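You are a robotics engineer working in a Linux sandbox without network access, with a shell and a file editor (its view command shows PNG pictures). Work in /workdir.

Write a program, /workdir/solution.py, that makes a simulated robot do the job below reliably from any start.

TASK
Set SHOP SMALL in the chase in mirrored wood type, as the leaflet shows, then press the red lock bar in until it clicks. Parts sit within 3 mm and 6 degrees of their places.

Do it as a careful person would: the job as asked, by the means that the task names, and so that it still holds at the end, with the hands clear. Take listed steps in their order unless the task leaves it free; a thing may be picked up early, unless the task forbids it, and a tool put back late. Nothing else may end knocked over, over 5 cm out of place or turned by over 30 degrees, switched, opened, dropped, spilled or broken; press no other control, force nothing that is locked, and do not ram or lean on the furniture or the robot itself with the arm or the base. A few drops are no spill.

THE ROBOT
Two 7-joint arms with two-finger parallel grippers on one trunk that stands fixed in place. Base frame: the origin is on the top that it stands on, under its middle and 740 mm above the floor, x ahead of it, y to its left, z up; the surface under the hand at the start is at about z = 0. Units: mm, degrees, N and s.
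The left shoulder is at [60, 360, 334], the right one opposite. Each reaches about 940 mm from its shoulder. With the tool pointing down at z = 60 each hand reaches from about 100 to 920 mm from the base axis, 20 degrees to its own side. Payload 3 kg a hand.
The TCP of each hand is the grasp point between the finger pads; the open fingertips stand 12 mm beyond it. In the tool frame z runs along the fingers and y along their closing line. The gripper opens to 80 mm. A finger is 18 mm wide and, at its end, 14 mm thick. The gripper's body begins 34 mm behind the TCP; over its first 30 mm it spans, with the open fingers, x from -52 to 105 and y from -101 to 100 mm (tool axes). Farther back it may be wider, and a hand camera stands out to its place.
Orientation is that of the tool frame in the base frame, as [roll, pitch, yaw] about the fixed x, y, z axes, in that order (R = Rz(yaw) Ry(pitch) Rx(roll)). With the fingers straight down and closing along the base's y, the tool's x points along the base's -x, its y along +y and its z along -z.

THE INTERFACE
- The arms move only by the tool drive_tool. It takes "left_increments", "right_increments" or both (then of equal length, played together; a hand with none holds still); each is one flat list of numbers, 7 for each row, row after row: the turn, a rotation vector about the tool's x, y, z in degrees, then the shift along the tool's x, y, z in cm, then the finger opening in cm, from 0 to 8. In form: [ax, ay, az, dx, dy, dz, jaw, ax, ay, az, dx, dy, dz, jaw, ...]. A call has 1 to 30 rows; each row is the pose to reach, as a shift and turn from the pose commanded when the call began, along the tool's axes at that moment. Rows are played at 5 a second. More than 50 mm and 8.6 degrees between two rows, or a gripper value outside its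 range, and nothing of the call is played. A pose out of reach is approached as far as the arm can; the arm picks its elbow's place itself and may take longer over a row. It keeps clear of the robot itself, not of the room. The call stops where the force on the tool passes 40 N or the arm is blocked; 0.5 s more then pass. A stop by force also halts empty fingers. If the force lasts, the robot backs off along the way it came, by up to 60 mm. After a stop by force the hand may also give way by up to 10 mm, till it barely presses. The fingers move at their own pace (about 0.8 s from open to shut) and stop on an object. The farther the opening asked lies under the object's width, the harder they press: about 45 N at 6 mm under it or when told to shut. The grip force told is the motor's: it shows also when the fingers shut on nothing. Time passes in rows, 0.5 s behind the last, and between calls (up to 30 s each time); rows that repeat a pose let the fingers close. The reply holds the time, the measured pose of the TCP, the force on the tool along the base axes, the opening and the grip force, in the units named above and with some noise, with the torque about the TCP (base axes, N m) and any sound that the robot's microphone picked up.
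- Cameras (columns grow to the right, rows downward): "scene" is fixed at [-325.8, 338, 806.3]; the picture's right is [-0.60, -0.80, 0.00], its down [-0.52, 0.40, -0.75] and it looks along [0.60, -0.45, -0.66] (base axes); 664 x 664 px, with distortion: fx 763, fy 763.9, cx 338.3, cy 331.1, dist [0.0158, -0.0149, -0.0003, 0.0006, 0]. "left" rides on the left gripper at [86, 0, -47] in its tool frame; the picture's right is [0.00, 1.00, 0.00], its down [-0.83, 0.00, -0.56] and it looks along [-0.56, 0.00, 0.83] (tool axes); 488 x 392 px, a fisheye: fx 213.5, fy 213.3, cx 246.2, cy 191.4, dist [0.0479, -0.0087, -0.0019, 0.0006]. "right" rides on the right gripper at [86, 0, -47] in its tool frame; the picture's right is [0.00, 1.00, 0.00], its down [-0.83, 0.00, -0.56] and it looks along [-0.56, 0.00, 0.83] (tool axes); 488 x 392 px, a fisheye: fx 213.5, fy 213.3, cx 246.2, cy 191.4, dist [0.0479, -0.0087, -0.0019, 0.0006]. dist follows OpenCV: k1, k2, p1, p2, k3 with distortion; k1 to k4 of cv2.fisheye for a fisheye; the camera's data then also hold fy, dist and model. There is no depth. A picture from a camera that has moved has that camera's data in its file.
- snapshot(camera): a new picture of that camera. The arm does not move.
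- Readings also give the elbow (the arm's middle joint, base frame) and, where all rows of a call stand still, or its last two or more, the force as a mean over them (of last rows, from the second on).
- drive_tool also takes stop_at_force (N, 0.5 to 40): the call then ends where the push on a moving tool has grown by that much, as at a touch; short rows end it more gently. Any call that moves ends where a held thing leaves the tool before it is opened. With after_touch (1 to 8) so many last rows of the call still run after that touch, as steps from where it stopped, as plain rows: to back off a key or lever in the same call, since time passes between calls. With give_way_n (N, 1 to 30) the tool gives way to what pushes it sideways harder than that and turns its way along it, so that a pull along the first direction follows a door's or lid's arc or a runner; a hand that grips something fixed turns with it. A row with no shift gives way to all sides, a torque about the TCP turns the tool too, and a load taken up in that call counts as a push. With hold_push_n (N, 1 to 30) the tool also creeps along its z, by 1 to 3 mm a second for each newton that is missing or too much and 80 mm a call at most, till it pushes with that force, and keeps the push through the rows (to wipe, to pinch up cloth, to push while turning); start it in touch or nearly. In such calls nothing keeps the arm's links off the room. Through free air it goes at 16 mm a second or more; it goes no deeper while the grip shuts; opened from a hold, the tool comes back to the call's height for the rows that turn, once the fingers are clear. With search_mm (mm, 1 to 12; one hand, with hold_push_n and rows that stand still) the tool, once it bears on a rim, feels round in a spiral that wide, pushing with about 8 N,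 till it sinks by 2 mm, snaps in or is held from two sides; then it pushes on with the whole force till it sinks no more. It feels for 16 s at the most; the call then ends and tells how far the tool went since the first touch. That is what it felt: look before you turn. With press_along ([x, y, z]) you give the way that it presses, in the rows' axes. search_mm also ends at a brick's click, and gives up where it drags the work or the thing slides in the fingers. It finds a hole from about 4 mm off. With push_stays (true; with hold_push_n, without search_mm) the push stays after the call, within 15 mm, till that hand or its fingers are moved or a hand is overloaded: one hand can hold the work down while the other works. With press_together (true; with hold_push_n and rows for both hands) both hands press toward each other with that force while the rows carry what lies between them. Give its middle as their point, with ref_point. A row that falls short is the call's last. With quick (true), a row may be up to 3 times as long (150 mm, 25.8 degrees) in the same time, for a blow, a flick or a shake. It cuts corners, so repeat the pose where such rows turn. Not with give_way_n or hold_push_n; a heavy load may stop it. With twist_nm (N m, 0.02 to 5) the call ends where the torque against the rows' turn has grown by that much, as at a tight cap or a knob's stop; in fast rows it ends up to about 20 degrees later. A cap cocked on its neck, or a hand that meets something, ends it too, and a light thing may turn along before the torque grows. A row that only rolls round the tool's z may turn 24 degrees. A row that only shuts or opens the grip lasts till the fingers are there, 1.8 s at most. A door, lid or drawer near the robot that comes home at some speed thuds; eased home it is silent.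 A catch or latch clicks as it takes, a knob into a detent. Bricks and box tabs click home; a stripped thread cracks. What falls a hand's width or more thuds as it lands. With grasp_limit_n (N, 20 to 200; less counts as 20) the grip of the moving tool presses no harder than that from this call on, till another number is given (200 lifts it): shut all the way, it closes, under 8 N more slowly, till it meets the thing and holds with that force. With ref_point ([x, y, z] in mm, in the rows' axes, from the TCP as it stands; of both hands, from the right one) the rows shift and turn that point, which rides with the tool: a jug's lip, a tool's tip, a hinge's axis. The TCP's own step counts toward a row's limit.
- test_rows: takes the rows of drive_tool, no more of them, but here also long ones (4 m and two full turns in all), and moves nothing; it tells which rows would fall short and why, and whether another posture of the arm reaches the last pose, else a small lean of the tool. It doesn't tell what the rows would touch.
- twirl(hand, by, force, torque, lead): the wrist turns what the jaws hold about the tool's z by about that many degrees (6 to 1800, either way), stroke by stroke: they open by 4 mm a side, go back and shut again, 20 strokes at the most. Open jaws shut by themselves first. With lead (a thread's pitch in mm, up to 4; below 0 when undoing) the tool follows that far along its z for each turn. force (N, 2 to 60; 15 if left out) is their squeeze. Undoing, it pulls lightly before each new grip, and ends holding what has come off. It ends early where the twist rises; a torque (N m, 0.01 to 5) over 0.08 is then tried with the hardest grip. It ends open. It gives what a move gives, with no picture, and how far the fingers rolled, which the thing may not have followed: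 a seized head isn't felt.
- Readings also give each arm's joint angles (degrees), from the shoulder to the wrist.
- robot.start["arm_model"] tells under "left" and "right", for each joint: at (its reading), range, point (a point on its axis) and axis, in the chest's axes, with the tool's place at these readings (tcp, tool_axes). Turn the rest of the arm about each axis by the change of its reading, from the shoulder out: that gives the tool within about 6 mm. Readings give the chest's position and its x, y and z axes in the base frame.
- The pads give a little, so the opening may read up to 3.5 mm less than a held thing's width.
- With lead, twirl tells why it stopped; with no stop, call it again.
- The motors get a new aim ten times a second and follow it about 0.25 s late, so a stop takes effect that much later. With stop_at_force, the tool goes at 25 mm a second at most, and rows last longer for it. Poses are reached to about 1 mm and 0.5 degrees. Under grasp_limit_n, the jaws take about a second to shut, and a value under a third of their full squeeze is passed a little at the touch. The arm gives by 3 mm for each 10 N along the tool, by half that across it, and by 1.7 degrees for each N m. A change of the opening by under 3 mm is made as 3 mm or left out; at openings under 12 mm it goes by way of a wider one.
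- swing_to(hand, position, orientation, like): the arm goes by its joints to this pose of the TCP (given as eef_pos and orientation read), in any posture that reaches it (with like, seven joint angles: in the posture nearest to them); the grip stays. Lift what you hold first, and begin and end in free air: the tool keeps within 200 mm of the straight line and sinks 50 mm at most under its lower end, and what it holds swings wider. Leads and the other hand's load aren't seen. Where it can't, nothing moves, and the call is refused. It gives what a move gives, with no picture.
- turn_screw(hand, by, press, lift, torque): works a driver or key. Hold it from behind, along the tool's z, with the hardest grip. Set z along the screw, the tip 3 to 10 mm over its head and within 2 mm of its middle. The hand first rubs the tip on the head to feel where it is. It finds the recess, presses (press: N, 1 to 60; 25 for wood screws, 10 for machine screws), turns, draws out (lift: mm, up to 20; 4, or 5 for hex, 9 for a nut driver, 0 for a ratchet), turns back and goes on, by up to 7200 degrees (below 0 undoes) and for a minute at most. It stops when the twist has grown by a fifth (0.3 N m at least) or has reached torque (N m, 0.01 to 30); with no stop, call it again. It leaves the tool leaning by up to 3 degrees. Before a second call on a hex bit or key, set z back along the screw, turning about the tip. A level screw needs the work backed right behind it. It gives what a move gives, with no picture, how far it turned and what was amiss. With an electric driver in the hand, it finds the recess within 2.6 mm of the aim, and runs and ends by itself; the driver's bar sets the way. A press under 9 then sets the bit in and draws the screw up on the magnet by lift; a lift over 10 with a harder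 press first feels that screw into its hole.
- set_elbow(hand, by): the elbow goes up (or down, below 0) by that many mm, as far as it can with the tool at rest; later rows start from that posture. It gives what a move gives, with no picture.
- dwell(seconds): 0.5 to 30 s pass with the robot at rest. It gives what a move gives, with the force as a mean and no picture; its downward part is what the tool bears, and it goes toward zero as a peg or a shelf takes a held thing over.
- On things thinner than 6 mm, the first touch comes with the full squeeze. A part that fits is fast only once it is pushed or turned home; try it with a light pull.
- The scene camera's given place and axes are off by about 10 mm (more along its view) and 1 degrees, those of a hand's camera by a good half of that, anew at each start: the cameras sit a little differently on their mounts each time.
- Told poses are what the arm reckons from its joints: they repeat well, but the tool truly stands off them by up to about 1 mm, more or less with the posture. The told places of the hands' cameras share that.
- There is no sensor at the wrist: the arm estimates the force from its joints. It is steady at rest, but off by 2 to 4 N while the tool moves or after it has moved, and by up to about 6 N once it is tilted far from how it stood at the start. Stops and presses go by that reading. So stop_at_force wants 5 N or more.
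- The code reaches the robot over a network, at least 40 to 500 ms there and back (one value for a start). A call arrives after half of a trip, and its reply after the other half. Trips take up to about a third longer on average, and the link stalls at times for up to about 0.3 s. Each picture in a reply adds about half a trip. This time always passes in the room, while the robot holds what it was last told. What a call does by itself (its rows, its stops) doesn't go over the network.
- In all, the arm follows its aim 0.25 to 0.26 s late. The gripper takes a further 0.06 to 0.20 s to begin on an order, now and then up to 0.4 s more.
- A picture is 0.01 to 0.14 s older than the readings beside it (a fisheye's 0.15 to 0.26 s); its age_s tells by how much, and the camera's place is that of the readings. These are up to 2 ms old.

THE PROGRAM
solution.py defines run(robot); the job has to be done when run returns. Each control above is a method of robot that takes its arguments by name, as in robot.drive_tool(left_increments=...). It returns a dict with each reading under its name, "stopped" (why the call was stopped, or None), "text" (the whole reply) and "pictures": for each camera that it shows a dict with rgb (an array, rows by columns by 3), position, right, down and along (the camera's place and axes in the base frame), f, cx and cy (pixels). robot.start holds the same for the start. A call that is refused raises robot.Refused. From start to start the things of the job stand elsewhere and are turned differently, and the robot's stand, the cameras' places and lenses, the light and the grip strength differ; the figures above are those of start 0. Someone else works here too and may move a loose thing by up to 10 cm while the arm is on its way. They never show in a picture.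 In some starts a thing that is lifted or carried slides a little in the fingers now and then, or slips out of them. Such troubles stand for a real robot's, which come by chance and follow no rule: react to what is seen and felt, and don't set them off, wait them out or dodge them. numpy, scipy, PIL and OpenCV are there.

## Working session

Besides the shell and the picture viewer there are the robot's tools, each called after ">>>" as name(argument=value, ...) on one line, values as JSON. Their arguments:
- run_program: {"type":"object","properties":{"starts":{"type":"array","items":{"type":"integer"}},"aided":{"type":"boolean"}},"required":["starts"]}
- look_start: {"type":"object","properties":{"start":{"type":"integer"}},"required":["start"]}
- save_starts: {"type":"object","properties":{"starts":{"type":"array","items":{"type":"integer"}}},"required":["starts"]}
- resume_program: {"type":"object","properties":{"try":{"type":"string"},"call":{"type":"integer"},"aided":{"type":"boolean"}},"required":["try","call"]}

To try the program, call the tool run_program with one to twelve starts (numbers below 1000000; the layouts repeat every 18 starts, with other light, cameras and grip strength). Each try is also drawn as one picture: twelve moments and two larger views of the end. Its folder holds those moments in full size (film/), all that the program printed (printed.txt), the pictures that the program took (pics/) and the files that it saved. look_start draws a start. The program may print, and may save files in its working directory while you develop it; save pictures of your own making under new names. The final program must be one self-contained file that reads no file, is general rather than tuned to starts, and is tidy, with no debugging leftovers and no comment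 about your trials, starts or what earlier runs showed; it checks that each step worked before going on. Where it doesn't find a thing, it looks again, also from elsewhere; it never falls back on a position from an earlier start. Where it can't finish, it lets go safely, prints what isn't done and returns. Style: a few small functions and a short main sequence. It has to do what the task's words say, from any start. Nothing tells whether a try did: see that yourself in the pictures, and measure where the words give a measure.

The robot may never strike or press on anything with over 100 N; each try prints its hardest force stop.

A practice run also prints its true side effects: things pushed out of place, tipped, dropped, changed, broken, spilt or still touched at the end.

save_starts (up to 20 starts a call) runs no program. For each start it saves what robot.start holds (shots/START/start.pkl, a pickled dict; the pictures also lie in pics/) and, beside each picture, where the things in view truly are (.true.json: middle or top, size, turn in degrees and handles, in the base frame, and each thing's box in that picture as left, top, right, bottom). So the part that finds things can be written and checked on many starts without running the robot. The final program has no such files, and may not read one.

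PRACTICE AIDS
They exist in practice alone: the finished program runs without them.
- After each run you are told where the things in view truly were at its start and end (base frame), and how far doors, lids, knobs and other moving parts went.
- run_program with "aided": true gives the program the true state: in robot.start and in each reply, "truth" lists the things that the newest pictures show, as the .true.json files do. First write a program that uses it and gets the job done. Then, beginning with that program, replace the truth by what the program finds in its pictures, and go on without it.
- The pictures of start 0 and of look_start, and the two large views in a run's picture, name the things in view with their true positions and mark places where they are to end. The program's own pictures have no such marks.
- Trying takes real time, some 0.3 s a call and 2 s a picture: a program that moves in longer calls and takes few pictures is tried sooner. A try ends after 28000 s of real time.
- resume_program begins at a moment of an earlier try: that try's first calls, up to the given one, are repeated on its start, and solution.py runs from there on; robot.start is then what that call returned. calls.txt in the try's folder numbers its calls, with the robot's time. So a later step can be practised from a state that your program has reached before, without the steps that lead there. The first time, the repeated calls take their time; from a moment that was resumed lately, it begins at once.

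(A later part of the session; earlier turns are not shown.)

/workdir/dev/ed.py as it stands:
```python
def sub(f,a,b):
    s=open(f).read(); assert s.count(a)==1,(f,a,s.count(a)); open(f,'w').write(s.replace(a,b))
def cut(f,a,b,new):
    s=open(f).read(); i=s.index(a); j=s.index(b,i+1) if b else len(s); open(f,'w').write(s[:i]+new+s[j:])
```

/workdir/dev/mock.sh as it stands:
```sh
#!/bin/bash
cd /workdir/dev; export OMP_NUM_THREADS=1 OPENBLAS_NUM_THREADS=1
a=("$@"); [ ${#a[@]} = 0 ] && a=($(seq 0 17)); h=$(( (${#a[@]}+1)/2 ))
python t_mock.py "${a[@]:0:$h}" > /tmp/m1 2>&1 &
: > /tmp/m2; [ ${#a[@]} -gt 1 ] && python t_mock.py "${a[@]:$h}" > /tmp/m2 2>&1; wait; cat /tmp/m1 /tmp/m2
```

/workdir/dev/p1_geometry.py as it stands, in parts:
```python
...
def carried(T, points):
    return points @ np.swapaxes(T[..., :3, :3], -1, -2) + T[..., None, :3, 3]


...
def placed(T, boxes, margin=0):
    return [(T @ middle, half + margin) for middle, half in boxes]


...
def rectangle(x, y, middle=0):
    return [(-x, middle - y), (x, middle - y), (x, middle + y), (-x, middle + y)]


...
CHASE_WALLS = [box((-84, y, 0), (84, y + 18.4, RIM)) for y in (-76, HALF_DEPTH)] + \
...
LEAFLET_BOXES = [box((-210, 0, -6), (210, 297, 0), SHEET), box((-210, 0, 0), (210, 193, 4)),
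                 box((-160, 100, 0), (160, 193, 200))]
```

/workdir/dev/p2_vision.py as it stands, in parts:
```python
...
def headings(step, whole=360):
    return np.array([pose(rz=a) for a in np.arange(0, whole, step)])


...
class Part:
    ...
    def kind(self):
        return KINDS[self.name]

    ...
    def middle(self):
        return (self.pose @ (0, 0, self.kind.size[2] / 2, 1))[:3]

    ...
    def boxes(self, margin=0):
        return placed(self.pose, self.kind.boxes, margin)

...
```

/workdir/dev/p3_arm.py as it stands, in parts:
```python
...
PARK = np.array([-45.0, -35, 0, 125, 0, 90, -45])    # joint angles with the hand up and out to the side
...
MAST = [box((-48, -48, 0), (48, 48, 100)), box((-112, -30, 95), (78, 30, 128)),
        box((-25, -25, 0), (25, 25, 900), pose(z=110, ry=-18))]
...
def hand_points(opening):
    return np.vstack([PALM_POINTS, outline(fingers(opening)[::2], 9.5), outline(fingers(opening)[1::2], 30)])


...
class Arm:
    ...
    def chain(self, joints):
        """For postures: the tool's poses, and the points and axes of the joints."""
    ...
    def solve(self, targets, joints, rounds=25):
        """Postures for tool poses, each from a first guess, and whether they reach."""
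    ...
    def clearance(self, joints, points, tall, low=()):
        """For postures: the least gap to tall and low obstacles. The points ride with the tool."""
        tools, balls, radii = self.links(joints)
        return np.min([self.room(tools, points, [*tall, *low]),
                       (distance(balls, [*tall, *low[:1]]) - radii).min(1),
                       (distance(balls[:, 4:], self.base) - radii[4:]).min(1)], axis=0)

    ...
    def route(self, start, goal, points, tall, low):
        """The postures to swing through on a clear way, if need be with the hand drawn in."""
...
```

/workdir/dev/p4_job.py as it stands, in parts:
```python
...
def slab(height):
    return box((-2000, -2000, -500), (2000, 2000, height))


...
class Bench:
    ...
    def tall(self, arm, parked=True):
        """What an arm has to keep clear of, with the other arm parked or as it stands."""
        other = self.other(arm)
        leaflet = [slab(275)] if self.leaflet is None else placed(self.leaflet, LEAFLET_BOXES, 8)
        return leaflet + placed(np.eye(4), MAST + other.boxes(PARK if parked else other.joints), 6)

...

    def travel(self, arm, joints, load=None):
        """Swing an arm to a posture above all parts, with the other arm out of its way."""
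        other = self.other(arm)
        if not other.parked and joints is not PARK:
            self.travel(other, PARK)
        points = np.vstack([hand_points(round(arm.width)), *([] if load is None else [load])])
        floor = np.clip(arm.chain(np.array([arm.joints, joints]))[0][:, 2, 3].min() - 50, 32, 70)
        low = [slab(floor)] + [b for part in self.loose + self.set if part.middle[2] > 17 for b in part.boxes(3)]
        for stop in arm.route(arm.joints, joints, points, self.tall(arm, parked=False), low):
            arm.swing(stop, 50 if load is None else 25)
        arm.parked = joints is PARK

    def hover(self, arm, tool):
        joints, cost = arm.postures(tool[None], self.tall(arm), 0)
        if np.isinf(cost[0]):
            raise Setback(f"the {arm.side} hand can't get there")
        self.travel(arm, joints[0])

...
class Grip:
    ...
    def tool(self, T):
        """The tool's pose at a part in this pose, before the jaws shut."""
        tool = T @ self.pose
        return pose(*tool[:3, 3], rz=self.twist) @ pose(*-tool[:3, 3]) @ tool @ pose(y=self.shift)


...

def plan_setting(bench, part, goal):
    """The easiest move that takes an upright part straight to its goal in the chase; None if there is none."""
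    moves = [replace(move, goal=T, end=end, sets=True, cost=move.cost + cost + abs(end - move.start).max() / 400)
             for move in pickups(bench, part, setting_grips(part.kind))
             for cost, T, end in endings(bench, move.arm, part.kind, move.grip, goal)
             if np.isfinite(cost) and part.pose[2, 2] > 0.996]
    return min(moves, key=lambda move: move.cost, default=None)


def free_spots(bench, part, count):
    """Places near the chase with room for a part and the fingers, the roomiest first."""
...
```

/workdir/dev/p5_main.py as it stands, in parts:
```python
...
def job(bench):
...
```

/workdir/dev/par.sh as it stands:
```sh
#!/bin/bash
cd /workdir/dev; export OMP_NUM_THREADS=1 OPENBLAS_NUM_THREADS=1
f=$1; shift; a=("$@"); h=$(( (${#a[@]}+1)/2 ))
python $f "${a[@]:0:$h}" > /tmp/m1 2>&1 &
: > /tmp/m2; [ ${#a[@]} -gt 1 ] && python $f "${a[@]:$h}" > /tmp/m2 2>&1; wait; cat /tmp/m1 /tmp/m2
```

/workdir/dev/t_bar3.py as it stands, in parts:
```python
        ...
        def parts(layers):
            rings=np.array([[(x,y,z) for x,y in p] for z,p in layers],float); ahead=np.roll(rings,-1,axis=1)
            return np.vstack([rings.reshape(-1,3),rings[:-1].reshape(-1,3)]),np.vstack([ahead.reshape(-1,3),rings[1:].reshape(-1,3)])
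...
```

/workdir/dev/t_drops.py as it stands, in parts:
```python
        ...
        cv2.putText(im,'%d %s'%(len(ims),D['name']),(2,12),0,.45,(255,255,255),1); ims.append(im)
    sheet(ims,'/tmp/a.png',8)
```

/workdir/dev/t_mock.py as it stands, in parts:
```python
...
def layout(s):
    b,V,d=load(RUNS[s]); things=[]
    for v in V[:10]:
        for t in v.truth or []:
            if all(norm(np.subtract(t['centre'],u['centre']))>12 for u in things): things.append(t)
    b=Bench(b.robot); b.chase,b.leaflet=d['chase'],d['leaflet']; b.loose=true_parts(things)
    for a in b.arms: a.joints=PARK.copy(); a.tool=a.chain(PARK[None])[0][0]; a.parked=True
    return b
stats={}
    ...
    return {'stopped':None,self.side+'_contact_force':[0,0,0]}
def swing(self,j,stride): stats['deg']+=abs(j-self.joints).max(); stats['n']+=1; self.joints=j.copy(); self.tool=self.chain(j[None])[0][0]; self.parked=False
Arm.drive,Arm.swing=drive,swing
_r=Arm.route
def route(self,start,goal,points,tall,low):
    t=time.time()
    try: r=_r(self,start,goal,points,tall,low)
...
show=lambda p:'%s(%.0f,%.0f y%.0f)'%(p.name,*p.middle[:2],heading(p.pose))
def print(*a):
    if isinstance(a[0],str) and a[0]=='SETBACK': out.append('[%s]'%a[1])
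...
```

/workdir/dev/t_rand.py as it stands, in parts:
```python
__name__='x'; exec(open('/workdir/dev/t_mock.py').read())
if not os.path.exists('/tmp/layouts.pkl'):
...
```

```bash
cd /workdir/dev; cat lib.py | head -80; cat > t_a.py <<'E'
__name__='x'; exec(open('/workdir/dev/t_mock.py').read())
import cv2
def draw(b,fn):
    im=np.full((700,900,3),255,np.uint8)
    def P(p): return (int(450-p[1]*0.6),int(500-p[0]*0.6))
    def bx(boxes,c):
        for m,h in boxes:
            pts=carried(m,np.array(list(itertools.product((-1,1),repeat=3)))*h)
            cv2.polylines(im,[cv2.convexHull(np.array([P(p) for p in pts]))],True,c,1)
    bx(MAST,(0,0,0)); bx(placed(b.leaflet,LEAFLET_BOXES),(255,0,0)); bx(placed(b.chase,CHASE_WALLS),(0,0,0))
    for a in b.arms: bx(a.base,(100,100,100))
    for p in b.loose: bx(p.boxes(),(0,0,255)); cv2.putText(im,p.name,P(p.middle),0,0.5,(0,0,0))
    for s in free_spots(b,b.loose[0],20): cv2.circle(im,P(s[:3,3]),3,(0,160,0),-1)
    return im
cv2.imwrite('/tmp/a.png',cv2.resize(np.hstack([draw(layout(11),0),draw(layout(1),0)]),None,fx=0.8,fy=0.8,interpolation=cv2.INTER_AREA))
E
python t_a.py
```

```text
import os
import pickle,time,sys,json,glob
exec(''.join(open(f'/workdir/dev/{f}.py').read() for f in ('p1_geometry','p2_vision','p3_arm','p4_job')))
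np.set_printoptions(suppress=True,precision=1,linewidth=170)
def yaw(T): return np.degrees(np.arctan2(T[1, 0], T[0, 0]))
def show(p): return '%s(%.1f,%.1f,%.1f y%.1f r%.0f s%.2f)' % (p.name, *p.middle, yaw(p.pose), p.doubt, p.support)
class FakeRobot:
    Refused=KeyError
def load(run):
    d=pickle.load(open(glob.glob(f'/workdir/runs/{run}/log.pkl')[0],'rb'))
    r=FakeRobot(); r.start=d['start']; b=Bench(r); b.chase,b.leaflet=d['chase'],d['leaflet']
    arms={a.side:a for a in b.arms}; V=[]
    for a in b.arms: a.mount=d['mounts'][a.side]
    for e in d['log']:
        a=arms[e['side']]; a.tool,a.width=e['tool'],e['width']; v=View(e['picture'],a,e['blinds']); v.n=e['n']; v.truth=e['truth']; v.width=e['width']; V.append(v)
    return b,V,d
def draw(view,im,P,col,k,r=10):
    for p in view.project(P):
        if abs(p).max()<2000: cv2.circle(im,(int((p[0]+.5)*k*16-8),int((p[1]+.5)*k*16-8)),r,col,-1,cv2.LINE_AA,4)
def big(view,k): return cv2.resize(view.lens['rgb'],None,fx=k,fy=k,interpolation=cv2.INTER_CUBIC)
def sheet(ims,name,cols=3):
    while len(ims)%cols: ims.append(np.zeros_like(ims[0]))
    cv2.imwrite(name,np.vstack([np.hstack(ims[i:i+cols]) for i in range(0,len(ims),cols)])[...,::-1])
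def overlay(v,part,blinds=(),k=6,half=48):
    c=v.project(part.middle[None])[0].astype(int); x0,y0=np.clip(c-half,0,(488-2*half,392-2*half))
    im=cv2.resize(v.lens['rgb'][y0:y0+2*half,x0:x0+2*half],None,fx=k,fy=k,interpolation=cv2.INTER_CUBIC)
    pts,pix,out=find_edges(v,part.edges(v),part.pose,2,blinds)
    pr=v.project(carried(part.pose,pts))
    for p,q,o in zip(pr,pix,out):
        ok=np.isfinite(q).all() and abs((p-q)@o)<.8
        P=tuple(((p-(x0,y0)+.5)*k).astype(int).tolist()); cv2.circle(im,P,2,(0,255,0) if ok else (255,0,0),-1)
        if np.isfinite(q).all() and not ok: cv2.line(im,P,tuple(((q-(x0,y0)+.5)*k).astype(int).tolist()),(255,255,0),1)
    cv2.putText(im,'%s %.2f'%(part.name,part.support),(5,20),0,.6,(255,255,255),2)
    return im
NAMES={'spacing block':'block','spacing strip':'strip','lock bar':'bar'}
def true_parts(things):
    out=[]
    for t in things or []:
        n=t['name']; n=n[-1].upper() if n.startswith('type letter') else NAMES.get(n)
        if n is None: continue
        T=pose(*t['centre'],rz=t['yaw'])
        if n=='bar' and t['tilt']>45: out.append(Part(n,pose(*t['centre'][:2],0,rz=t['yaw'])@KINDS[n].resting(pose(rx=90))))
        else: out.append(Part(n,pose(*t['centre'][:2],t['foot_top_z'][0],rz=t['yaw'])))
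    return out
```

View /tmp/a.png

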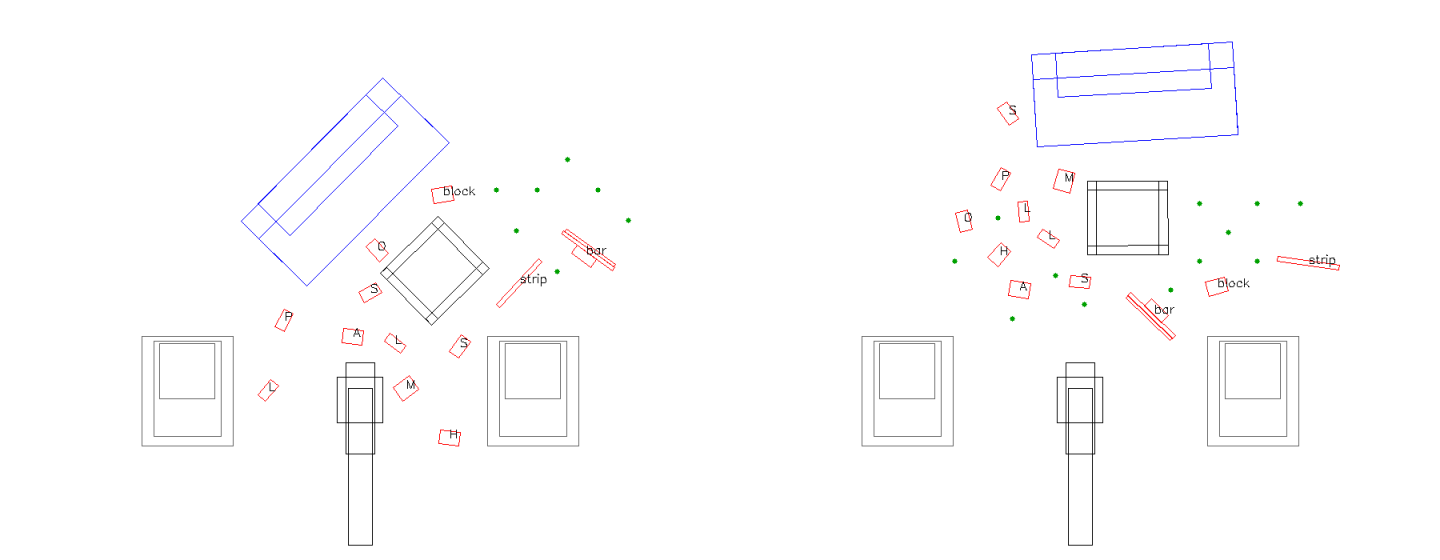

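```bash
cd /workdir/dev; cat >> t_mock.py <<'E'
E
python - <<'E'
import re
s=open('/workdir/dev/t_mock.py').read()
s=s.replace("def swing(self,j,stride): stats","def swing(self,j,stride):\n    if stride==25:\n        h=self.chain(np.linspace(self.joints,j,8))[0][:,2,3].max()\n        if h>130: out.append('^%d'%h)\n    stats")
open('/workdir/dev/t_mock.py','w').write(s)
E
time ./mock.sh
```

```text
Traceback (most recent call last):
  File "/workdir/dev/t_mock.py", line 64, in <module>
    try: job(b)
         ~~~^^^
  File "<string>", line 292, in job
  File "/workdir/dev/t_mock.py", line 54, in press_bar
    b.arms[0].clicked=True; return _press(b)
                                   ~~~~~~^^^
  File "<string>", line 265, in press_bar
AttributeError: 'FakeRobot' object has no attribute 'last'
Traceback (most recent call last):
  File "/workdir/dev/t_mock.py", line 64, in <module>
    try: job(b)
         ~~~^^^
  File "<string>", line 292, in job
  File "/workdir/dev/t_mock.py", line 54, in press_bar
    b.arms[0].clicked=True; return _press(b)
                                   ~~~~~~^^^
  File "<string>", line 265, in press_bar
AttributeError: 'FakeRobot' object has no attribute 'last'
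real	0m51.924s
user	1m22.669s
sys	0m1.766s
```

```bash
cd /workdir/dev; sed -i 's/^    Refused=KeyError/    Refused=KeyError; last={"left_contact_force":0,"right_contact_force":0}/' lib.py; time ./mock.sh
```

```text
0 12 Sl-1 Hl-2 Ol-1 Pl-1 blr2 stl*0>0:0 stl-2 Sr-1 Ml*0>0:0 Ml-2 Al-2 Lr-2 Lr-1 bar*3>3:5 bar*3>0:4 bar-1 | 60 swings 3651 deg 32s
1 12 Sr-2 Hr-2 Or-2 Pr-1 bll*0>0:1 bll-2 str3 Sl*0>0:2 ^337 ^337 Sl-2 Ml*0>0:-0 Ml-2 Ar-2 Lr-2 Lr-1 bal*3>0:4 ^191 ^191 bar-2 | 49 swings 3656 deg 29s
2 12 Sr-2 Hl4 Or*0>0:1 Or-2 Pr-1 blr-2 stl*0>0:1 stl-1 Sl-2 Ml-1 Ar-1 Lr-2 Lr-2 bal*3>3:5 bar*3>0:4 ^151 ^151 bar-2 | 52 swings 3576 deg 24s
3 12 Sl*0>0:-0 Sl-2 Hl-1 Or-2 Pl-1 blr-2 stl-2 Sr-1 Mr-2 Al-2 Lr-2 Lr-2 bal*3>3:5 bal*3>0:3 ^171 ^171 bar-2 | 57 swings 3797 deg 22s
4 12 Sr*0>0:3(15,0) Sr-2 Hr-2 Or-1 Pr*0>0:-0 Pr-2 blr4 stl-1 Sr-1 Mr-2 Al5 Lr-2 Lr-1 bar*3>0:4 bal-2 | 44 swings 3375 deg 33s
5 12 Sr-1 Hl5 Or-2 Pl-1 bll-1 stl-2 Sl3 Ml-2 Ar-2 Lr-2 Lr-2 bar*3>0:3 bal-2 | 42 swings 3516 deg 10s
6 12 Sr*0>0:-0 Sr-2 Hr-2 Or-2 Pr-1 bll-2 stl-1 Sr*0>0:2 Sr-1 Mr-1 Al*0>0:0 Al-2 Lr*0>0:6(15,0) Lr-2 Ll-0 bal*3>3:6 ^318 ^350 ^350 ^389 bal*3>0:3 ^164 ^164 bar-2 | 62 swings 4274 deg 43s
7 12 Sr-2 Hl3 Ol*0>0:-1 Ol-2 Pr-0 blr-2 str-2 Sr-1 Ml-1 Ar*0>0:1 Ar-2 Lr-2 Ll-2 bal*3>3:4 bal*3>0:3 bar-2 | 49 swings 3425 deg 31s
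8 12 Sl-2 Hr-2 Or*0>0:2 Or-2 Pl*0>0:0 Pl-1 bll*0>0:0 bll-1 str*0>0:4 str-1 Sl-0 Mr*0>0:1 Ml-2 Al*0>0:-1 Al-2 Ll*0>0:2 Ll-2 Ll*0>0:-0 Ll-2 bal*3>3:5 bal*3>0:3 ^161 ^161 bar-1 | 67 swings 4944 deg 65s
9 12 Sr*0>0:-0 Sr-2 Hr-2 Or*0>0:3 Or-2 Pr-1 bll-2 stl*0>0:2(0,-12) str-2 Sr*0>0:-0 Sr-1 Ml*0>0:1 Ml-2 Al5 Lr-2 Lr-1 bal*3>0:4 ^176 ^176 bar-2 | 56 swings 3814 deg 51s
10 12 Sl-2 Hl-2 Or*0>0:-1 Or-2 Pr-1 blr-2 stl-2 Sr-2 Ml-2 Al-2 Lr*0>0:2 Lr-2 Lr*0>0:8 Lr-2 bar*3>3:5 bar*3>0:3 bal-2 | 52 swings 3431 deg 37s
slow route 8 [-45. -35.   0. 125.   0.  90. -45.] [-45. -65.   0. 165.   0.  80. -45.] [135.6 -65.    0.  165.    0.   80.   -9.2] [135.6   3.    2.6 166.7 -27.2  39.   -9.2]
slow route 6 [135.1   3.    3.1 166.7 -27.2  39.   -9.2] [129.8 -42.2  12.5 153.5  -8.6  92.8 -34.3] [160.  -95.  -94.7 170.  -84.1 122.4  24.9] [  7.3  17.1   2.8 141.9   5.5  50.7   5.6]
11 12 Sl*0>0:-0 Sl*0>0:1 Sl-2 Hr*0>0:3 ^339 ^357 ^247 Hl-2 Ol*0>0:-0 Ol-2 Pr*0>0:0 Pl-2 bll-1 str*0>0:5 str6 Sl-2 Ml*0>0:3(-15,0) ^317 ^349 ^349 ^391 Ml-1 Al*0>0:1 Al-2 Ll*0>0:1 Ll-2 Lr*0>0:4(15,0) Ll-1 bar*3>3:6 bar*3>3:6 bar*3>0:6 bar6 | 95 swings 6518 deg 126s
12 12 Sl-1 Hr-2 Or-2 Pl-1 bll*0>0:2 bll-2 str-2 Sr*0>0:0 Sr-2 Ml-1 Ar-2 Lr-1 Lr*0>0:3 Lr-2 bal*3>0:3 bar-2 | 48 swings 3510 deg 30s
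13 12 Sl-2 Hr-2 Or*0>0:-0 Or-2 Pr-2 bll-2 stl-1 Sl-2 Ml-1 Al*0>0:0 Al-2 Lr-1 Ll-1 bal*3>3:6 bar*3>0:4 ^146 ^146 bar-1 | 53 swings 3464 deg 27s
14 12 Sr-2 Hr-2 Ol4 Pl-1 bll-1 str*0>0:3 str-2 Sr*0>0:1 Sr-1 Mr-1 Al-2 Lr*0>0:1 Lr-2 Lr-1 bal*3>3:5 bal*3>0:3 bar-2 | 55 swings 3979 deg 32s
slow route 3 [-68.1   6.9   2.4 166.7  14.5  51.1   2.7] [-41.1  -6.   10.5 170.   17.1  57.7 -41.3] [  30.3    4.2    4.4  147.1   14.2   63.5 -124.7] [  51.9   38.8    2.9   99.2    3.5   74.6 -172.3]
15 12 Sr*0>0:-0 Sr-1 Hr-1 Or-1 Pl-1 blr3 str1 Sr*0>0:6(-15,-12) Sl-1 Ml-2 Al*0>0:2 Al-1 Ll-1 Ll*0>0:0 Ll-1 bar*3>0:4 bal-2 | 61 swings 4165 deg 40s
16 12 Sr-2 Hl-1 Ol2 Pl-2 bll-2 stl-2 Sl4 Ml-1 Al-1 Lr-2 Lr*0>0:2 ^179 ^142 Lr-2 bal*3>3:4 bal*3>0:3 ^186 ^186 bal-2 | 47 swings 3555 deg 23s
17 12 Sr-2 Hr*0>0:1 Hr-2 Or*0>0:2 Or-2 Pl-2 bll-1 stl-1 Sl-2 Ml*0>0:1 Ml-2 Al-1 Ll-2 Lr-1 bal*3>3:6 bal*3>0:3 bar-2 | 52 swings 3748 deg 32s
real	6m39.397s
user	11m23.456s
sys	0m3.594s
```

```bash
cd /workdir/dev; cat ed.py; cp p4_job.py /tmp/p4_bak.py; cp p3_arm.py /tmp/p3_bak.py; cp p5_main.py /tmp/p5_bak.py
python - <<'E'
exec(open('/workdir/dev/ed.py').read())
s=open('/workdir/dev/p4_job.py').read()
s=s.replace("    return min(moves, key=lambda move: move.cost, default=None)\n","    return easiest(bench, part, moves)\n")
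s=s.replace('''def plan_setting(''','''def easiest(bench, part, moves):
    return min(moves, key=lambda move: move.cost, default=None)


def plan_setting(''')
open('/workdir/dev/p4_job.py','w').write(s)
E
cat > t_a.py <<'E'
__name__='x'; exec(open('/workdir/dev/t_mock.py').read())
def height(b,p,m):
    arm=m.arm
    points=np.vstack([hand_points(m.grip.width),carried(inv(m.grip.pose),p.kind.skin)])
    floor=np.clip(arm.chain(np.array([m.start,m.end]))[0][:,2,3].min()-50,32,70)
    low=[slab(floor)]+[x for q in b.loose+b.set if q is not p and q.middle[2]>17 for x in q.boxes(3)]
    t=time.time()
    try: r=_r(arm,m.start,m.end,points,b.tall(arm),low)
    except Setback: return 999,time.time()-t
    r=[m.start]+r
    return max(arm.chain(np.linspace(a,c,8))[0][:,2,3].max() for a,c in zip(r,r[1:])),time.time()-t
seen=set()
def easiest(b,p,moves):
    moves=sorted(moves,key=lambda m:m.cost)
    if not moves: return None
    h=height(b,p,moves[0])[0]
    if h>200 and (p.name,tuple(p.middle)) not in seen:
        seen.add((p.name,tuple(p.middle))); done=set(); builtins.print(show(p),len(moves),'moves')
        for m in moves:
            k=(m.arm.side,tuple(m.start),tuple(m.goal[:2,3].round(-1)))
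            if k in done or len(done)>24: continue
            done.add(k); builtins.print('  ',m.arm.side,'%.1f'%m.cost,m.start.round(),m.goal[:2,3].round(),m.end.round(),'h %d %.1fs'%height(b,p,m),flush=True)
    return moves[0]
for s in map(int,sys.argv[1:]):
    out=[]; stats.update(deg=0,n=0); b=layout(s); b.robot.n=0; job(b)
E
./par.sh t_a.py 1 6 11
```

```text
def sub(f,a,b):
    s=open(f).read(); assert s.count(a)==1,(f,a,s.count(a)); open(f,'w').write(s.replace(a,b))
def cut(f,a,b,new):
    s=open(f).read(); i=s.index(a); j=s.index(b,i+1) if b else len(s); open(f,'w').write(s[:i]+new+s[j:])
S(596,150 y-56) 229 moves
   left 4.0 [ 18.  33.   1. 115.   9.  37.  45.] [ 319. -279.] [65. 48. -0. 87.  9. 48. 59.] h 337 1.1s
   left 4.0 [ 18.  33.   1. 115.   9.  37.  45.] [ 319. -279.] [65. 48. -0. 87.  9. 49. 59.] h 340 1.0s
   left 4.1 [ 18.  33.   1. 115.   9.  37.  45.] [199.  -9.] [ 66.  15.   2. 149.   6.  24.  18.] h 99 0.8s
   left 4.2 [ 18.  33.   1. 115.   9.  37.  45.] [199.  -9.] [ 66.  14.   2. 149.   6.  24.  18.] h 102 0.7s
   left 4.2 [ 15.  36.   2. 108.  20.  52.  36.] [ 319. -279.] [62. 52.  2. 80. 21. 61. 50.] h 120 1.2s
   left 4.3 [ 15.  36.   2. 108.  20.  52.  36.] [199.  -9.] [ 64.  17.   3. 141.  11.  43.  12.] h 100 0.4s
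   left 4.4 [ 15.  36.   2. 108.  20.  53.  36.] [ 319. -279.] [62. 51.  2. 80. 21. 61. 51.] h 123 1.2s
   left 4.4 [ 15.  36.   2. 108.  20.  53.  36.] [199.  -9.] [ 64.  17.   3. 141.  11.  44.  13.] h 103 0.4s
   left 4.5 [ 18.  33.   1. 115.   9.  37.  45.] [379. 261.] [ 14.   9.   3. 159.   5.  19.  11.] h 98 0.2s
   left 4.5 [ 15.  36.   2. 108.  20.  52.  36.] [379. 261.] [ 12.  11.   3. 152.   8.  39.   8.] h 100 0.1s
   left 4.5 [  -1.   39.   18.  106.    7.   52. -137.] [ 319. -279.] [  61.   53.    2.   77.   21.   62. -130.] h 120 1.1s
   left 4.5 [ 18.  33.   1. 115.   9.  37.  45.] [379. 261.] [ 14.   8.   3. 159.   5.  20.  11.] h 102 0.2s
   left 4.6 [ 15.  36.   2. 108.  20.  52.  36.] [319. 201.] [ 30.   8.   2. 157.  -8.  37.  -5.] h 100 0.2s
   left 4.6 [  -1.   39.   18.  106.    7.   52. -137.] [199.  -9.] [  63.   19.    3.  138.   10.   44. -168.] h 100 0.6s
   left 4.6 [ 15.  36.   2. 108.  20.  53.  36.] [379. 261.] [ 12.  11.   3. 152.   8.  40.   8.] h 103 0.1s
   left 4.7 [  -1.   39.   18.  106.    7.   52. -137.] [379. 261.] [  12.   13.    3.  149.    8.   40. -172.] h 97 0.1s
   left 4.7 [ 15.  36.   2. 108.  20.  53.  36.] [319. 201.] [ 30.   8.   3. 157.  -8.  38.  -5.] h 103 0.2s
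   left 4.7 [ 15.  36.   2. 108.  20.  52.  36.] [ 319. -279.] [62. 52.  2. 80. 22. 61. 50.] h 337 1.3s
   left 4.8 [  -1.   39.   18.  106.    7.   52. -137.] [319. 201.] [  24.    9.    3.  156.   16.   37. -168.] h 98 0.1s
   left 4.8 [ 15.  36.   2. 108.  20.  52.  36.] [199.  -9.] [ 64.  18.   3. 141.  11.  43.  12.] h 99 1.1s
   left 4.8 [ 18.  33.   1. 115.   9.  37.  45.] [319. 201.] [ 28.   6.   3. 164.  -7.  17.  -7.] h 99 0.6s
   left 4.9 [ 18.  33.   1. 115.   9.  37.  45.] [319. 201.] [ 28.   5.   3. 164.  -7.  18.  -7.] h 102 0.6s
   left 5.0 [  -1.   39.   18.  106.    7.   52. -136.] [ 319. -279.] [  61.   53.    2.   77.   21.   62. -130.] h 117 1.0s
   left 5.0 [ -8.  42.  25. 104.   6.  58.  44.] [ 319. -279.] [60. 55.  2. 74. 26. 68. 48.] h 114 1.6s
   left 5.0 [ -8.  42.  25. 104.   6.  58.  44.] [199.  -9.] [ 62.  21.   3. 135.  11.  53.  11.] h 99 0.5s
bar(83,-219 y-69) 201 moves
   left 8.3 [102.  27. -12. 130.  13.  24.  10.] [ 343. -333.] [ 68.  52.  -5.  81.   5.  47. -73.] h 389 1.0s
   left 8.4 [102.  26. -12. 130.  13.  25.  10.] [ 343. -333.] [ 68.  51.  -5.  82.   5.  47. -73.] h 389 0.9s
   left 8.5 [102.  27. -12. 130.  13.  24.  10.] [ 270. -278.] [  69.   45.   -1.   95.    2.   41. -113.] h 373 1.0s
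   left 8.6 [102.  26. -12. 130.  13.  25.  10.] [ 270. -278.] [  69.   44.   -1.   95.    2.   41. -113.] h 373 1.0s
   left 8.6 [102.  27. -12. 130.  13.  24.  10.] [ 330. -338.] [  66.   59.   -1.   67.    1.   54. -115.] h 405 1.0s
   left 8.7 [102.  26. -12. 130.  13.  25.  10.] [ 330. -338.] [  66.   59.   -1.   67.    1.   54. -115.] h 406 1.1s
   left 8.8 [101.  26. -12. 130.  12.  25.  11.] [ 343. -333.] [ 68.  51.  -5.  82.   5.  48. -73.] h 104 0.4s
   left 8.9 [102.  27. -12. 130.  13.  24.  10.] [ 283. -273.] [ 72.  39.  -5. 105.   5.  36. -71.] h 96 0.6s
   left 8.9 [101.  26. -12. 130.  12.  25.  11.] [ 270. -278.] [  69.   44.   -1.   95.    1.   41. -113.] h 104 0.4s
   left 8.9 [102.  26. -12. 130.  13.  25.  10.] [ 283. -273.] [ 72.  39.  -5. 105.   5.  36. -71.] h 99 0.6s
   left 9.0 [101.  26. -12. 130.  12.  25.  11.] [ 330. -338.] [  66.   58.   -1.   67.    1.   54. -115.] h 104 0.6s
   left 9.1 [102.  27. -12. 130.  13.  24.  10.] [ 257. -273.] [  59.   49.   14.   88.  -15.   45. -146.] h 379 1.1s
   left 9.2 [102.  26. -12. 130.  13.  25.  10.] [ 257. -273.] [  59.   49.   14.   88.  -15.   45. -146.] h 379 1.1s
   left 9.2 [102.  27. -12. 130.  13.  24.  10.] [ 343. -333.] [ 68.  52.  -5.  81.   5.  47. -73.] h 388 1.0s
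   left 9.3 [101.  26. -12. 130.  12.  25.  11.] [ 283. -273.] [ 72.  39.  -5. 105.   5.  37. -71.] h 104 0.4s
   left 9.4 [102.  27. -12. 130.  13.  24.  10.] [ 270. -278.] [  69.   45.   -1.   95.    2.   40. -113.] h 373 1.0s
   left 9.4 [102.  27. -12. 130.  13.  24.  10.] [ 317. -333.] [  60.   66.   14.   56.  -15.   59. -152.] h 416 1.1s
   left 9.5 [102.  26. -12. 130.  13.  25.  10.] [ 317. -333.] [  60.   65.   14.   56.  -15.   60. -152.] h 416 1.1s
   left 9.5 [102.  27. -12. 130.  13.  24.  10.] [ 330. -338.] [  66.   60.   -1.   67.    1.   54. -115.] h 405 1.0s
   left 9.6 [101.  26. -12. 130.  12.  25.  11.] [ 257. -273.] [  59.   48.   14.   88.  -15.   45. -146.] h 104 0.6s
   left 9.6 [ 74.  26.   7. 132. -88.   7. -83.] [287. 207.] [ 33.  10.   3. 153.  -7.  39.  -4.] h 86 0.1s
   left 9.7 [ 74.  26.   7. 132. -88.   7. -83.] [227. 147.] [ 46.   9.   3. 154.   2.  39.   2.] h 86 0.1s
   left 9.7 [ 74.  27.   6. 131. -89.   7. -82.] [287. 207.] [ 33.  10.   3. 154.  -7.  38.  -4.] h 82 0.1s
   left 9.7 [ 74.  27.   6. 131. -89.   7. -82.] [227. 147.] [ 46.  10.   3. 154.   2.  38.   2.] h 82 0.1s
   left 9.8 [102.  27. -12. 130.  13.  24.  10.] [ 283. -273.] [ 72.  40.  -5. 105.   5.  36. -71.] h 93 0.6s
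H(-79,-186 y173) 605 moves
   right 5.8 [136.   3.   3. 167. -27.  39.  -9.] [ 395. -284.] [  7.  17.   3. 142.   5.  51.   6.] h 357 5.7s
   right 5.9 [137.   6.   3. 163. -27.  47.  -8.] [ 395. -284.] [  7.  20.   3. 138.   6.  59.   5.] h 349 6.1s
   right 6.1 [137.   6.   3. 164. -28.  47.  -7.] [ 395. -284.] [  7.  20.   3. 138.   6.  59.   5.] h 349 6.0s
   right 6.1 [138.   5.   3. 163. -26.  48.  -8.] [ 395. -284.] [  7.  20.   3. 138.   6.  60.   5.] h 349 5.8s
   right 6.1 [134.   1.   3. 168. -28.  39. -10.] [ 395. -284.] [  8.  15.   3. 144.   6.  50.   6.] h 256 6.0s
   right 6.2 [138.   7.   3. 162. -26.  47.  -7.] [ 395. -284.] [  7.  21.   3. 136.   6.  60.   5.] h 349 5.9s
   right 6.2 [134.   2.   3. 168. -29.  38.  -9.] [ 395. -284.] [  8.  16.   3. 144.   6.  50.   6.] h 252 6.0s
   right 6.2 [133.   0.   4. 168. -27.  40. -10.] [ 395. -284.] [ 17.  14.   2. 145. -18.  49. -11.] h 261 5.6s
   right 6.5 [136.   3.   3. 167. -27.  39.  -9.] [ 480. -326.] [ 20.  24.  -9. 131. -16.  52. -21.] h 349 5.7s
   right 6.5 [136.   3.   3. 167. -27.  39.  -9.] [ 522. -411.] [ -8.  31.   3. 117.  -5.  62.  -2.] h 351 6.5s
   right 6.5 [ 133.    0.    4.  168.  -27.   40. -190.] [ 395. -284.] [   7.   15.    3.  144.    6.   51. -174.] h 247 5.9s
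   right 6.5 [140.  10.   3. 159. -26.  55.  -6.] [ 395. -284.] [  6.  24.   3. 132.   6.  68.   5.] h 349 5.1s
   right 6.6 [137.   6.   3. 163. -27.  47.  -8.] [ 480. -326.] [ 21.  26.  -9. 127. -18.  61. -19.] h 349 4.9s
   right 6.6 [135.   4.   3. 167. -28.  38.  -9.] [ 395. -284.] [  7.  17.   3. 142.   6.  50.   6.] h 354 5.9s
   right 6.6 [137.   6.   3. 163. -27.  47.  -8.] [ 522. -411.] [ -8.  34.   3. 112.  -5.  72.  -2.] h 352 5.7s
   right 6.6 [136.   3.   3. 167. -27.  39.  -9.] [ 458. -475.] [-16.  25.   3. 128.  -9.  57.  -6.] h 349 6.6s
   right 6.7 [137.   6.   3. 163. -27.  47.  -8.] [ 458. -475.] [-16.  27.   3. 124. -10.  66.  -6.] h 349 6.3s
   right 6.7 [140.  10.   3. 158. -26.  56.  -6.] [ 395. -284.] [  6.  24.   3. 131.   6.  69.   5.] h 349 4.5s
   right 6.8 [137.   6.   3. 164. -28.  47.  -7.] [ 480. -326.] [ 21.  26.  -9. 127. -18.  60. -19.] h 349 4.5s
   right 6.8 [138.   5.   3. 163. -26.  48.  -8.] [ 480. -326.] [ 21.  26.  -9. 127. -18.  61. -19.] h 349 4.6s
   right 6.8 [134.   1.   3. 168. -28.  39. -10.] [ 480. -326.] [ 20.  22.  -9. 133. -17.  52. -21.] h 264 5.3s
   right 6.8 [137.   6.   3. 164. -28.  47.  -7.] [ 522. -411.] [ -8.  34.   3. 112.  -5.  71.  -2.] h 352 5.6s
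   right 6.8 [138.   5.   3. 163. -26.  48.  -8.] [ 522. -411.] [ -8.  34.   3. 111.  -5.  72.  -2.] h 353 5.7s
   right 6.8 [136.   3.   3. 167. -27.  39.  -9.] [ 395. -538.] [-34.  21.   3. 135.   7.  53.   8.] h 349 7.6s
   right 6.8 [134.   1.   3. 168. -28.  39. -10.] [ 522. -411.] [ -8.  29.   3. 119.  -5.  62.  -2.] h 349 6.3s
slow route 8 [-45. -35.   0. 125.   0.  90. -45.] [-45. -65.   0. 165.   0.  80. -45.] [135.6 -65.    0.  165.    0.   80.   -9.2] [135.6   3.    2.6 166.7 -27.2  39.   -9.2]
slow route 5 [135.1   3.    3.1 166.7 -27.2  39.   -9.2] [129.8 -42.2  12.5 153.5  -8.6  92.8 -34.3] [160.  -95.  -94.7 170.  -84.1 122.4  24.9] [  7.3  17.1   2.8 141.9   5.5  50.7   5.6]
M(24,-96 y36) 156 moves
   left 4.9 [  89.   24.    3.  129.   10.   48. -165.] [ 353. -326.] [ 63.  53.   0.  81.  32.  44. -94.] h 391 1.5s
   left 5.0 [  89.   24.    3.  129.   10.   49. -165.] [ 353. -326.] [ 63.  52.   0.  81.  32.  44. -94.] h 391 1.5s
   left 5.2 [  89.   23.    3.  129.   10.   49. -165.] [ 353. -326.] [ 63.  52.   0.  81.  31.  44. -94.] h 392 1.5s
   left 5.4 [  89.   24.    3.  129.   10.   48. -165.] [ 353. -326.] [ 63.  53.   0.  80.  32.  43. -94.] h 391 1.6s
   left 6.2 [  89.   26.    3.  125.    2.   51. -174.] [ 353. -326.] [ 62.  52.   0.  82.  32.  43. -96.] h 390 1.6s
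   left 6.2 [  90.   24.    3.  128.    3.   50. -173.] [ 353. -326.] [ 63.  52.   0.  81.  32.  44. -94.] h 391 1.6s
   left 6.2 [  90.   25.    3.  128.    3.   50. -173.] [ 353. -326.] [ 63.  53.   0.  81.  32.  44. -94.] h 391 1.6s
   left 6.5 [  89.   26.    3.  125.    2.   51. -174.] [ 353. -326.] [ 62.  52.   0.  82.  32.  43. -96.] h 390 1.6s
   left 7.1 [  89.   24.    3.  129.   10.   48. -165.] [ 438. -369.] [ 61.  62.   1.  67.  19.  32. -43.] h 410 2.3s
   left 7.2 [  89.   24.    3.  129.   10.   49. -165.] [ 438. -369.] [ 60.  61.   2.  68.  18.  32. -43.] h 409 2.3s
   left 7.4 [  89.   23.    3.  129.   10.   49. -165.] [ 438. -369.] [ 60.  61.   2.  69.  17.  32. -42.] h 408 2.3s
   left 7.6 [  89.   24.    3.  129.   10.   48. -165.] [ 438. -369.] [ 61.  63.   1.  67.  19.  32. -43.] h 410 2.1s
   left 8.3 [  89.   26.    3.  125.    2.   51. -174.] [ 438. -369.] [ 52.  60.  13.  74.   3.  28. -36.] h 400 2.5s
   left 8.4 [  90.   24.    3.  128.    3.   50. -173.] [ 438. -369.] [ 60.  61.   2.  68.  18.  32. -43.] h 409 2.2s
   left 8.4 [  90.   25.    3.  128.    3.   50. -173.] [ 438. -369.] [ 61.  62.   1.  67.  19.  32. -43.] h 410 2.2s
   left 8.7 [  89.   26.    3.  125.    2.   51. -174.] [ 438. -369.] [ 52.  61.  13.  73.   3.  28. -36.] h 400 2.5s
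   right 9.8 [  94.    0.    7.  170.  137.   14. -161.] [ 353. -326.] [   3.    8.    3.  155.    3.   39. -177.] h 103 0.6s
   right 10.0 [  93.    1.    7.  169.  139.   14. -163.] [ 353. -326.] [   3.    9.    3.  156.    3.   38. -177.] h 100 0.6s
   right 11.5 [  94.    0.    7.  170.  137.   14. -161.] [ 501. -433.] [ -11.   25.    3.  126.   -6.   51. -184.] h 285 4.8s
   right 11.7 [  94.    0.    7.  170.  137.   14. -161.] [ 437. -496.] [ -20.   19.    3.  136.  -10.   46. -189.] h 174 3.0s
   right 11.7 [  94.    0.    7.  170.  137.   14. -161.] [ 438. -369.] [  -4.   17.    3.  140.   -2.   45. -180.] h 162 2.8s
   right 11.7 [  93.    1.    7.  169.  139.   14. -163.] [ 501. -433.] [ -11.   25.    3.  126.   -6.   51. -184.] h 170 2.7s
   right 11.8 [  94.    0.    7.  170.  137.   14. -161.] [ 373. -559.] [ -37.   16.    3.  142.    5.   44. -173.] h 103 0.6s
   right 11.8 [  93.    1.    7.  169.  139.   14. -163.] [ 437. -496.] [ -20.   20.    3.  137.  -10.   46. -188.] h 168 2.9s
   right 11.8 [  93.    1.    7.  169.  139.   14. -163.] [ 438. -369.] [  -4.   18.    3.  140.   -2.   45. -180.] h 157 2.8s
```

```bash
cd /workdir/dev; cat > t_b.py <<'E'
__name__='x'; exec(open('/workdir/dev/t_mock.py').read())
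b=layout(11); arm=b.arms[0]
start=np.array([89.,24,3,129,10,48,-165]); goal=np.array([63.,53,0,81,32,44,-94])
points=hand_points(35); tall=b.tall(arm); low=[slab(32)]
asides = [(0, 0, 25), (0, 0, 60), (0, 0, 140), (0, 0, 280), *[(x, y, 40) for x, y in rectangle(80, 80)], (-170, 0, 60)]
guesses = np.repeat(np.linspace(start, goal, 5), len(asides), axis=0)
targets = arm.chain(guesses)[0]; targets[:, :3, 3] += np.tile(asides, (5, 1))
stops = arm.solve(targets, guesses, 15)[0]
stops=np.vstack([start,goal,stops])
c=arm.clearance(stops,points,tall,low)
for s,cc,T in zip(stops,c,arm.chain(stops)[0]):
    worst=np.argmin([arm.clearance(s[None],points,[t],low)[0] for t in tall])
    builtins.print(T[:3,3].round(),'%.0f'%cc,worst,'%.0f'%arm.clearance(s[None],points,tall[:1],low)[0])
E
python t_b.py
```

```text
[  24. -100.   61.] 7 5 14
[ 358. -318.   56.] 9 0 9
[  24. -100.   86.] 9 5 27
[  24. -100.  121.] 14 5 39
[  24. -100.  201.] 16 9 78
[  24. -100.  341.] -42 19 188
[ -56. -180.  101.] -21 7 -13
[ 104. -180.  101.] -67 9 -14
[104. -20. 101.] -11 4 54
[-56. -20. 101.] -81 5 54
[-146. -100.  121.] -71 5 74
[  83. -181.   83.] -48 9 -27
[  83. -181.  118.] -48 9 -15
[  83. -181.  198.] -48 9 42
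[  83. -181.  338.] -31 19 171
[   3. -261.   98.] -78 9 -76
[ 163. -261.   98.] -62 9 -49
[ 163. -101.   98.] 51 0 51
[   3. -101.   98.] -13 5 51
[ -87. -181.  118.] -26 5 13
[ 161. -246.   81.] -36 9 -34
[ 161. -246.  116.] -34 9 -15
[ 161. -246.  196.] -39 9 51
[ 161. -246.  336.] -27 9 183
[  81. -326.   96.] -79 9 -63
[ 241. -326.   96.] -34 9 44
[ 241. -166.   96.] 49 0 49
[  81. -166.   96.] -10 0 -10
[  -9. -246.  116.] -45 9 -35
[ 255. -293.   80.] 6 9 34
[ 255. -293.  115.] 9 9 69
[ 255. -293.  195.] 16 9 130
[ 255. -293.  335.] 22 9 226
[ 175. -373.   95.] -88 9 -12
[ 335. -373.   95.] 45 9 49
[ 335. -213.   95.] 49 0 49
[ 175. -213.   95.] 6 9 39
[  85. -293.  115.] -69 9 -36
[ 358. -318.   81.] 34 0 34
[ 358. -318.  116.] 69 0 69
[ 358. -318.  196.] 76 9 149
[ 358. -318.  336.] 91 9 196
[ 278. -398.   96.] -22 9 38
[ 427. -377.   97.] 50 0 50
[ 438. -238.   96.] 27 0 27
[ 278. -238.   96.] 49 0 49
[ 188. -318.  116.] -43 9 18
```

```bash
cd /workdir/dev; python - <<'E'
exec(open('/workdir/dev/ed.py').read())
sub('p3_arm.py',"""        asides = [(0, 0, 25), (0, 0, 60), (0, 0, 140), (0, 0, 280), *[(x, y, 40) for x, y in rectangle(80, 80)], (-170, 0, 60)]
""","""        asides = [(0, 0, z) for z in (25, 60, 140, 280)] + [(-170, 0, 60)] + \\
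                 [T[:3, 0] * reach + (0, 0, 35) for reach, step in ((60, 90), (113, 45)) for T in headings(step)]
""")
cut('p4_job.py',"    def travel(self","    def hover(",'''    def way(self, arm, start, goal, load=(), parked=False):
        """The postures to swing through, above all parts. The load's points ride with the tool."""
        floor = np.clip(arm.chain(np.array([start, goal]))[0][:, 2, 3].min() - 50, 32, 70)
        low = [slab(floor)] + [b for part in self.loose + self.set if part.middle[2] > 17 for b in part.boxes(3)]
        return arm.route(start, goal, np.vstack([hand_points(round(arm.width)), *load]), self.tall(arm, parked), low)

    def travel(self, arm, joints, load=()):
        """Swing an arm to a posture, with the other arm out of its way."""
        other = self.other(arm)
        if not other.parked and joints is not PARK:
            self.travel(other, PARK)
        for stop in self.way(arm, arm.joints, joints, load):
            arm.swing(stop, 25 if len(load) else 50)
        arm.parked = joints is PARK

''')
E
grep -n "travel(" p*.py; time ./mock.sh 1 6 11 16
```

```text
p4_job.py:54:    def travel(self, arm, joints, load=()):
p4_job.py:58:            self.travel(other, PARK)
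p4_job.py:67:        self.travel(arm, joints[0])
p5_main.py:17:            bench.travel(move.arm, move.start)
p5_main.py:52:    bench.travel(move.arm, joints, carried(inv(move.grip.pose), part.kind.skin))
p5_main.py:228:                bench.travel(arm, joints[0])
slow route 2 [ 18.4  33.1   0.7 115.    9.4  36.8  45.2] [  8.4  25.5  -0.2 121.2   8.1  39.1  35.6] [ 25.2   5.9   1.7 148.1  12.7  30.2  49.7] [65.5 48.3 -0.2 86.8  9.3 48.4 59. ]
1 12 Sr-2 Hr-2 Or-2 Pr-1 bll*0>0:1 bll-2 str3 Sl*0>0:2 Sl-2 Ml*0>0:-0 Ml-2 Ar-2 Lr-2 Lr-1 bal*3>0:4 ^191 ^191 bar-2 | 49 swings 3619 deg 32s
6 12 Sr*0>0:-0 Sr-2 Hr-2 Or-2 Pr-1 bll-2 stl-1 Sr*0>0:2 Sr-1 Mr-1 Al*0>0:0 Al-2 Lr*0>0:6(15,0) Lr-2 Ll-0 bal*3>3:6 ^313 ^350 ^350 ^389 bal*3>0:3 ^164 ^164 bar-2 | 60 swings 4102 deg 47s
slow route 8 [-45. -35.   0. 125.   0.  90. -45.] [-45. -65.   0. 165.   0.  80. -45.] [135.6 -65.    0.  165.    0.   80.   -9.2] [135.6   3.    2.6 166.7 -27.2  39.   -9.2]
slow route 9 [135.1   3.    3.1 166.7 -27.2  39.   -9.2] [135.1 -65.    0.  165.    0.   80.   -9.2] [  7.3 -65.    0.  165.    0.   80.    5.6] [  7.3  17.1   2.8 141.9   5.5  50.7   5.6]
slow route 2 [  89.    24.1    2.7  129.     9.9   48.3 -165.3] [  88.7    7.2    2.6  127.8    8.8   66.2 -162.8] [  81.5   13.2    2.2  140.6   17.4   41.9 -151. ] [  68.1   33.7    0.8  108.2   27.7   42.2 -115.7] [ 63.3  52.9   0.1  80.7  31.7  43.6 -94.3]
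11 12 Sl*0>0:-0 Sl*0>0:1 Sl-2 Hr*0>0:3 ^349 ^349 ^349 Hl-2 Ol*0>0:-0 Ol-2 Pr*0>0:0 Pl-2 bll-1 str*0>0:5 str6 Sl-2 Ml*0>0:3(-15,0) ^200 ^200 Ml-1 Al*0>0:1 Al-2 Ll*0>0:1 Ll-2 Lr*0>0:4(15,0) Ll-1 bar*3>3:6 bar*3>3:6 bar*3>0:6 bar6 | 97 swings 6326 deg 141s
slow route 2 [ 54.   28.8   5.4 122.7  -5.4  28.8 -26.4] [ 54.  -65.    0.  165.    0.   80.  -26.4] [ 87.6 -65.    0.  165.    0.   80.   11. ] [ 87.6  27.5   2.4 127.1  -2.5  25.4  11. ]
slow route 2 [ 87.6  27.5   2.4 127.1  -2.6  25.5  11.1] [131.6 -32.6 -74.6 170.  -60.8  36.5 115. ] [ 49.4  10.3  -0.3 160.1   0.3   9.5  48.8]
16 12 Sr-2 Hl-1 Ol2 Pl-2 bll-2 stl-2 Sl4 Ml-1 Al-1 Lr-2 Lr*0>0:2 ^179 ^142 Lr-2 bal*3>3:4 bal*3>0:3 ^186 ^186 bal-2 | 47 swings 3711 deg 27s
real	2m48.731s
user	4m4.720s
sys	0m2.401s
```

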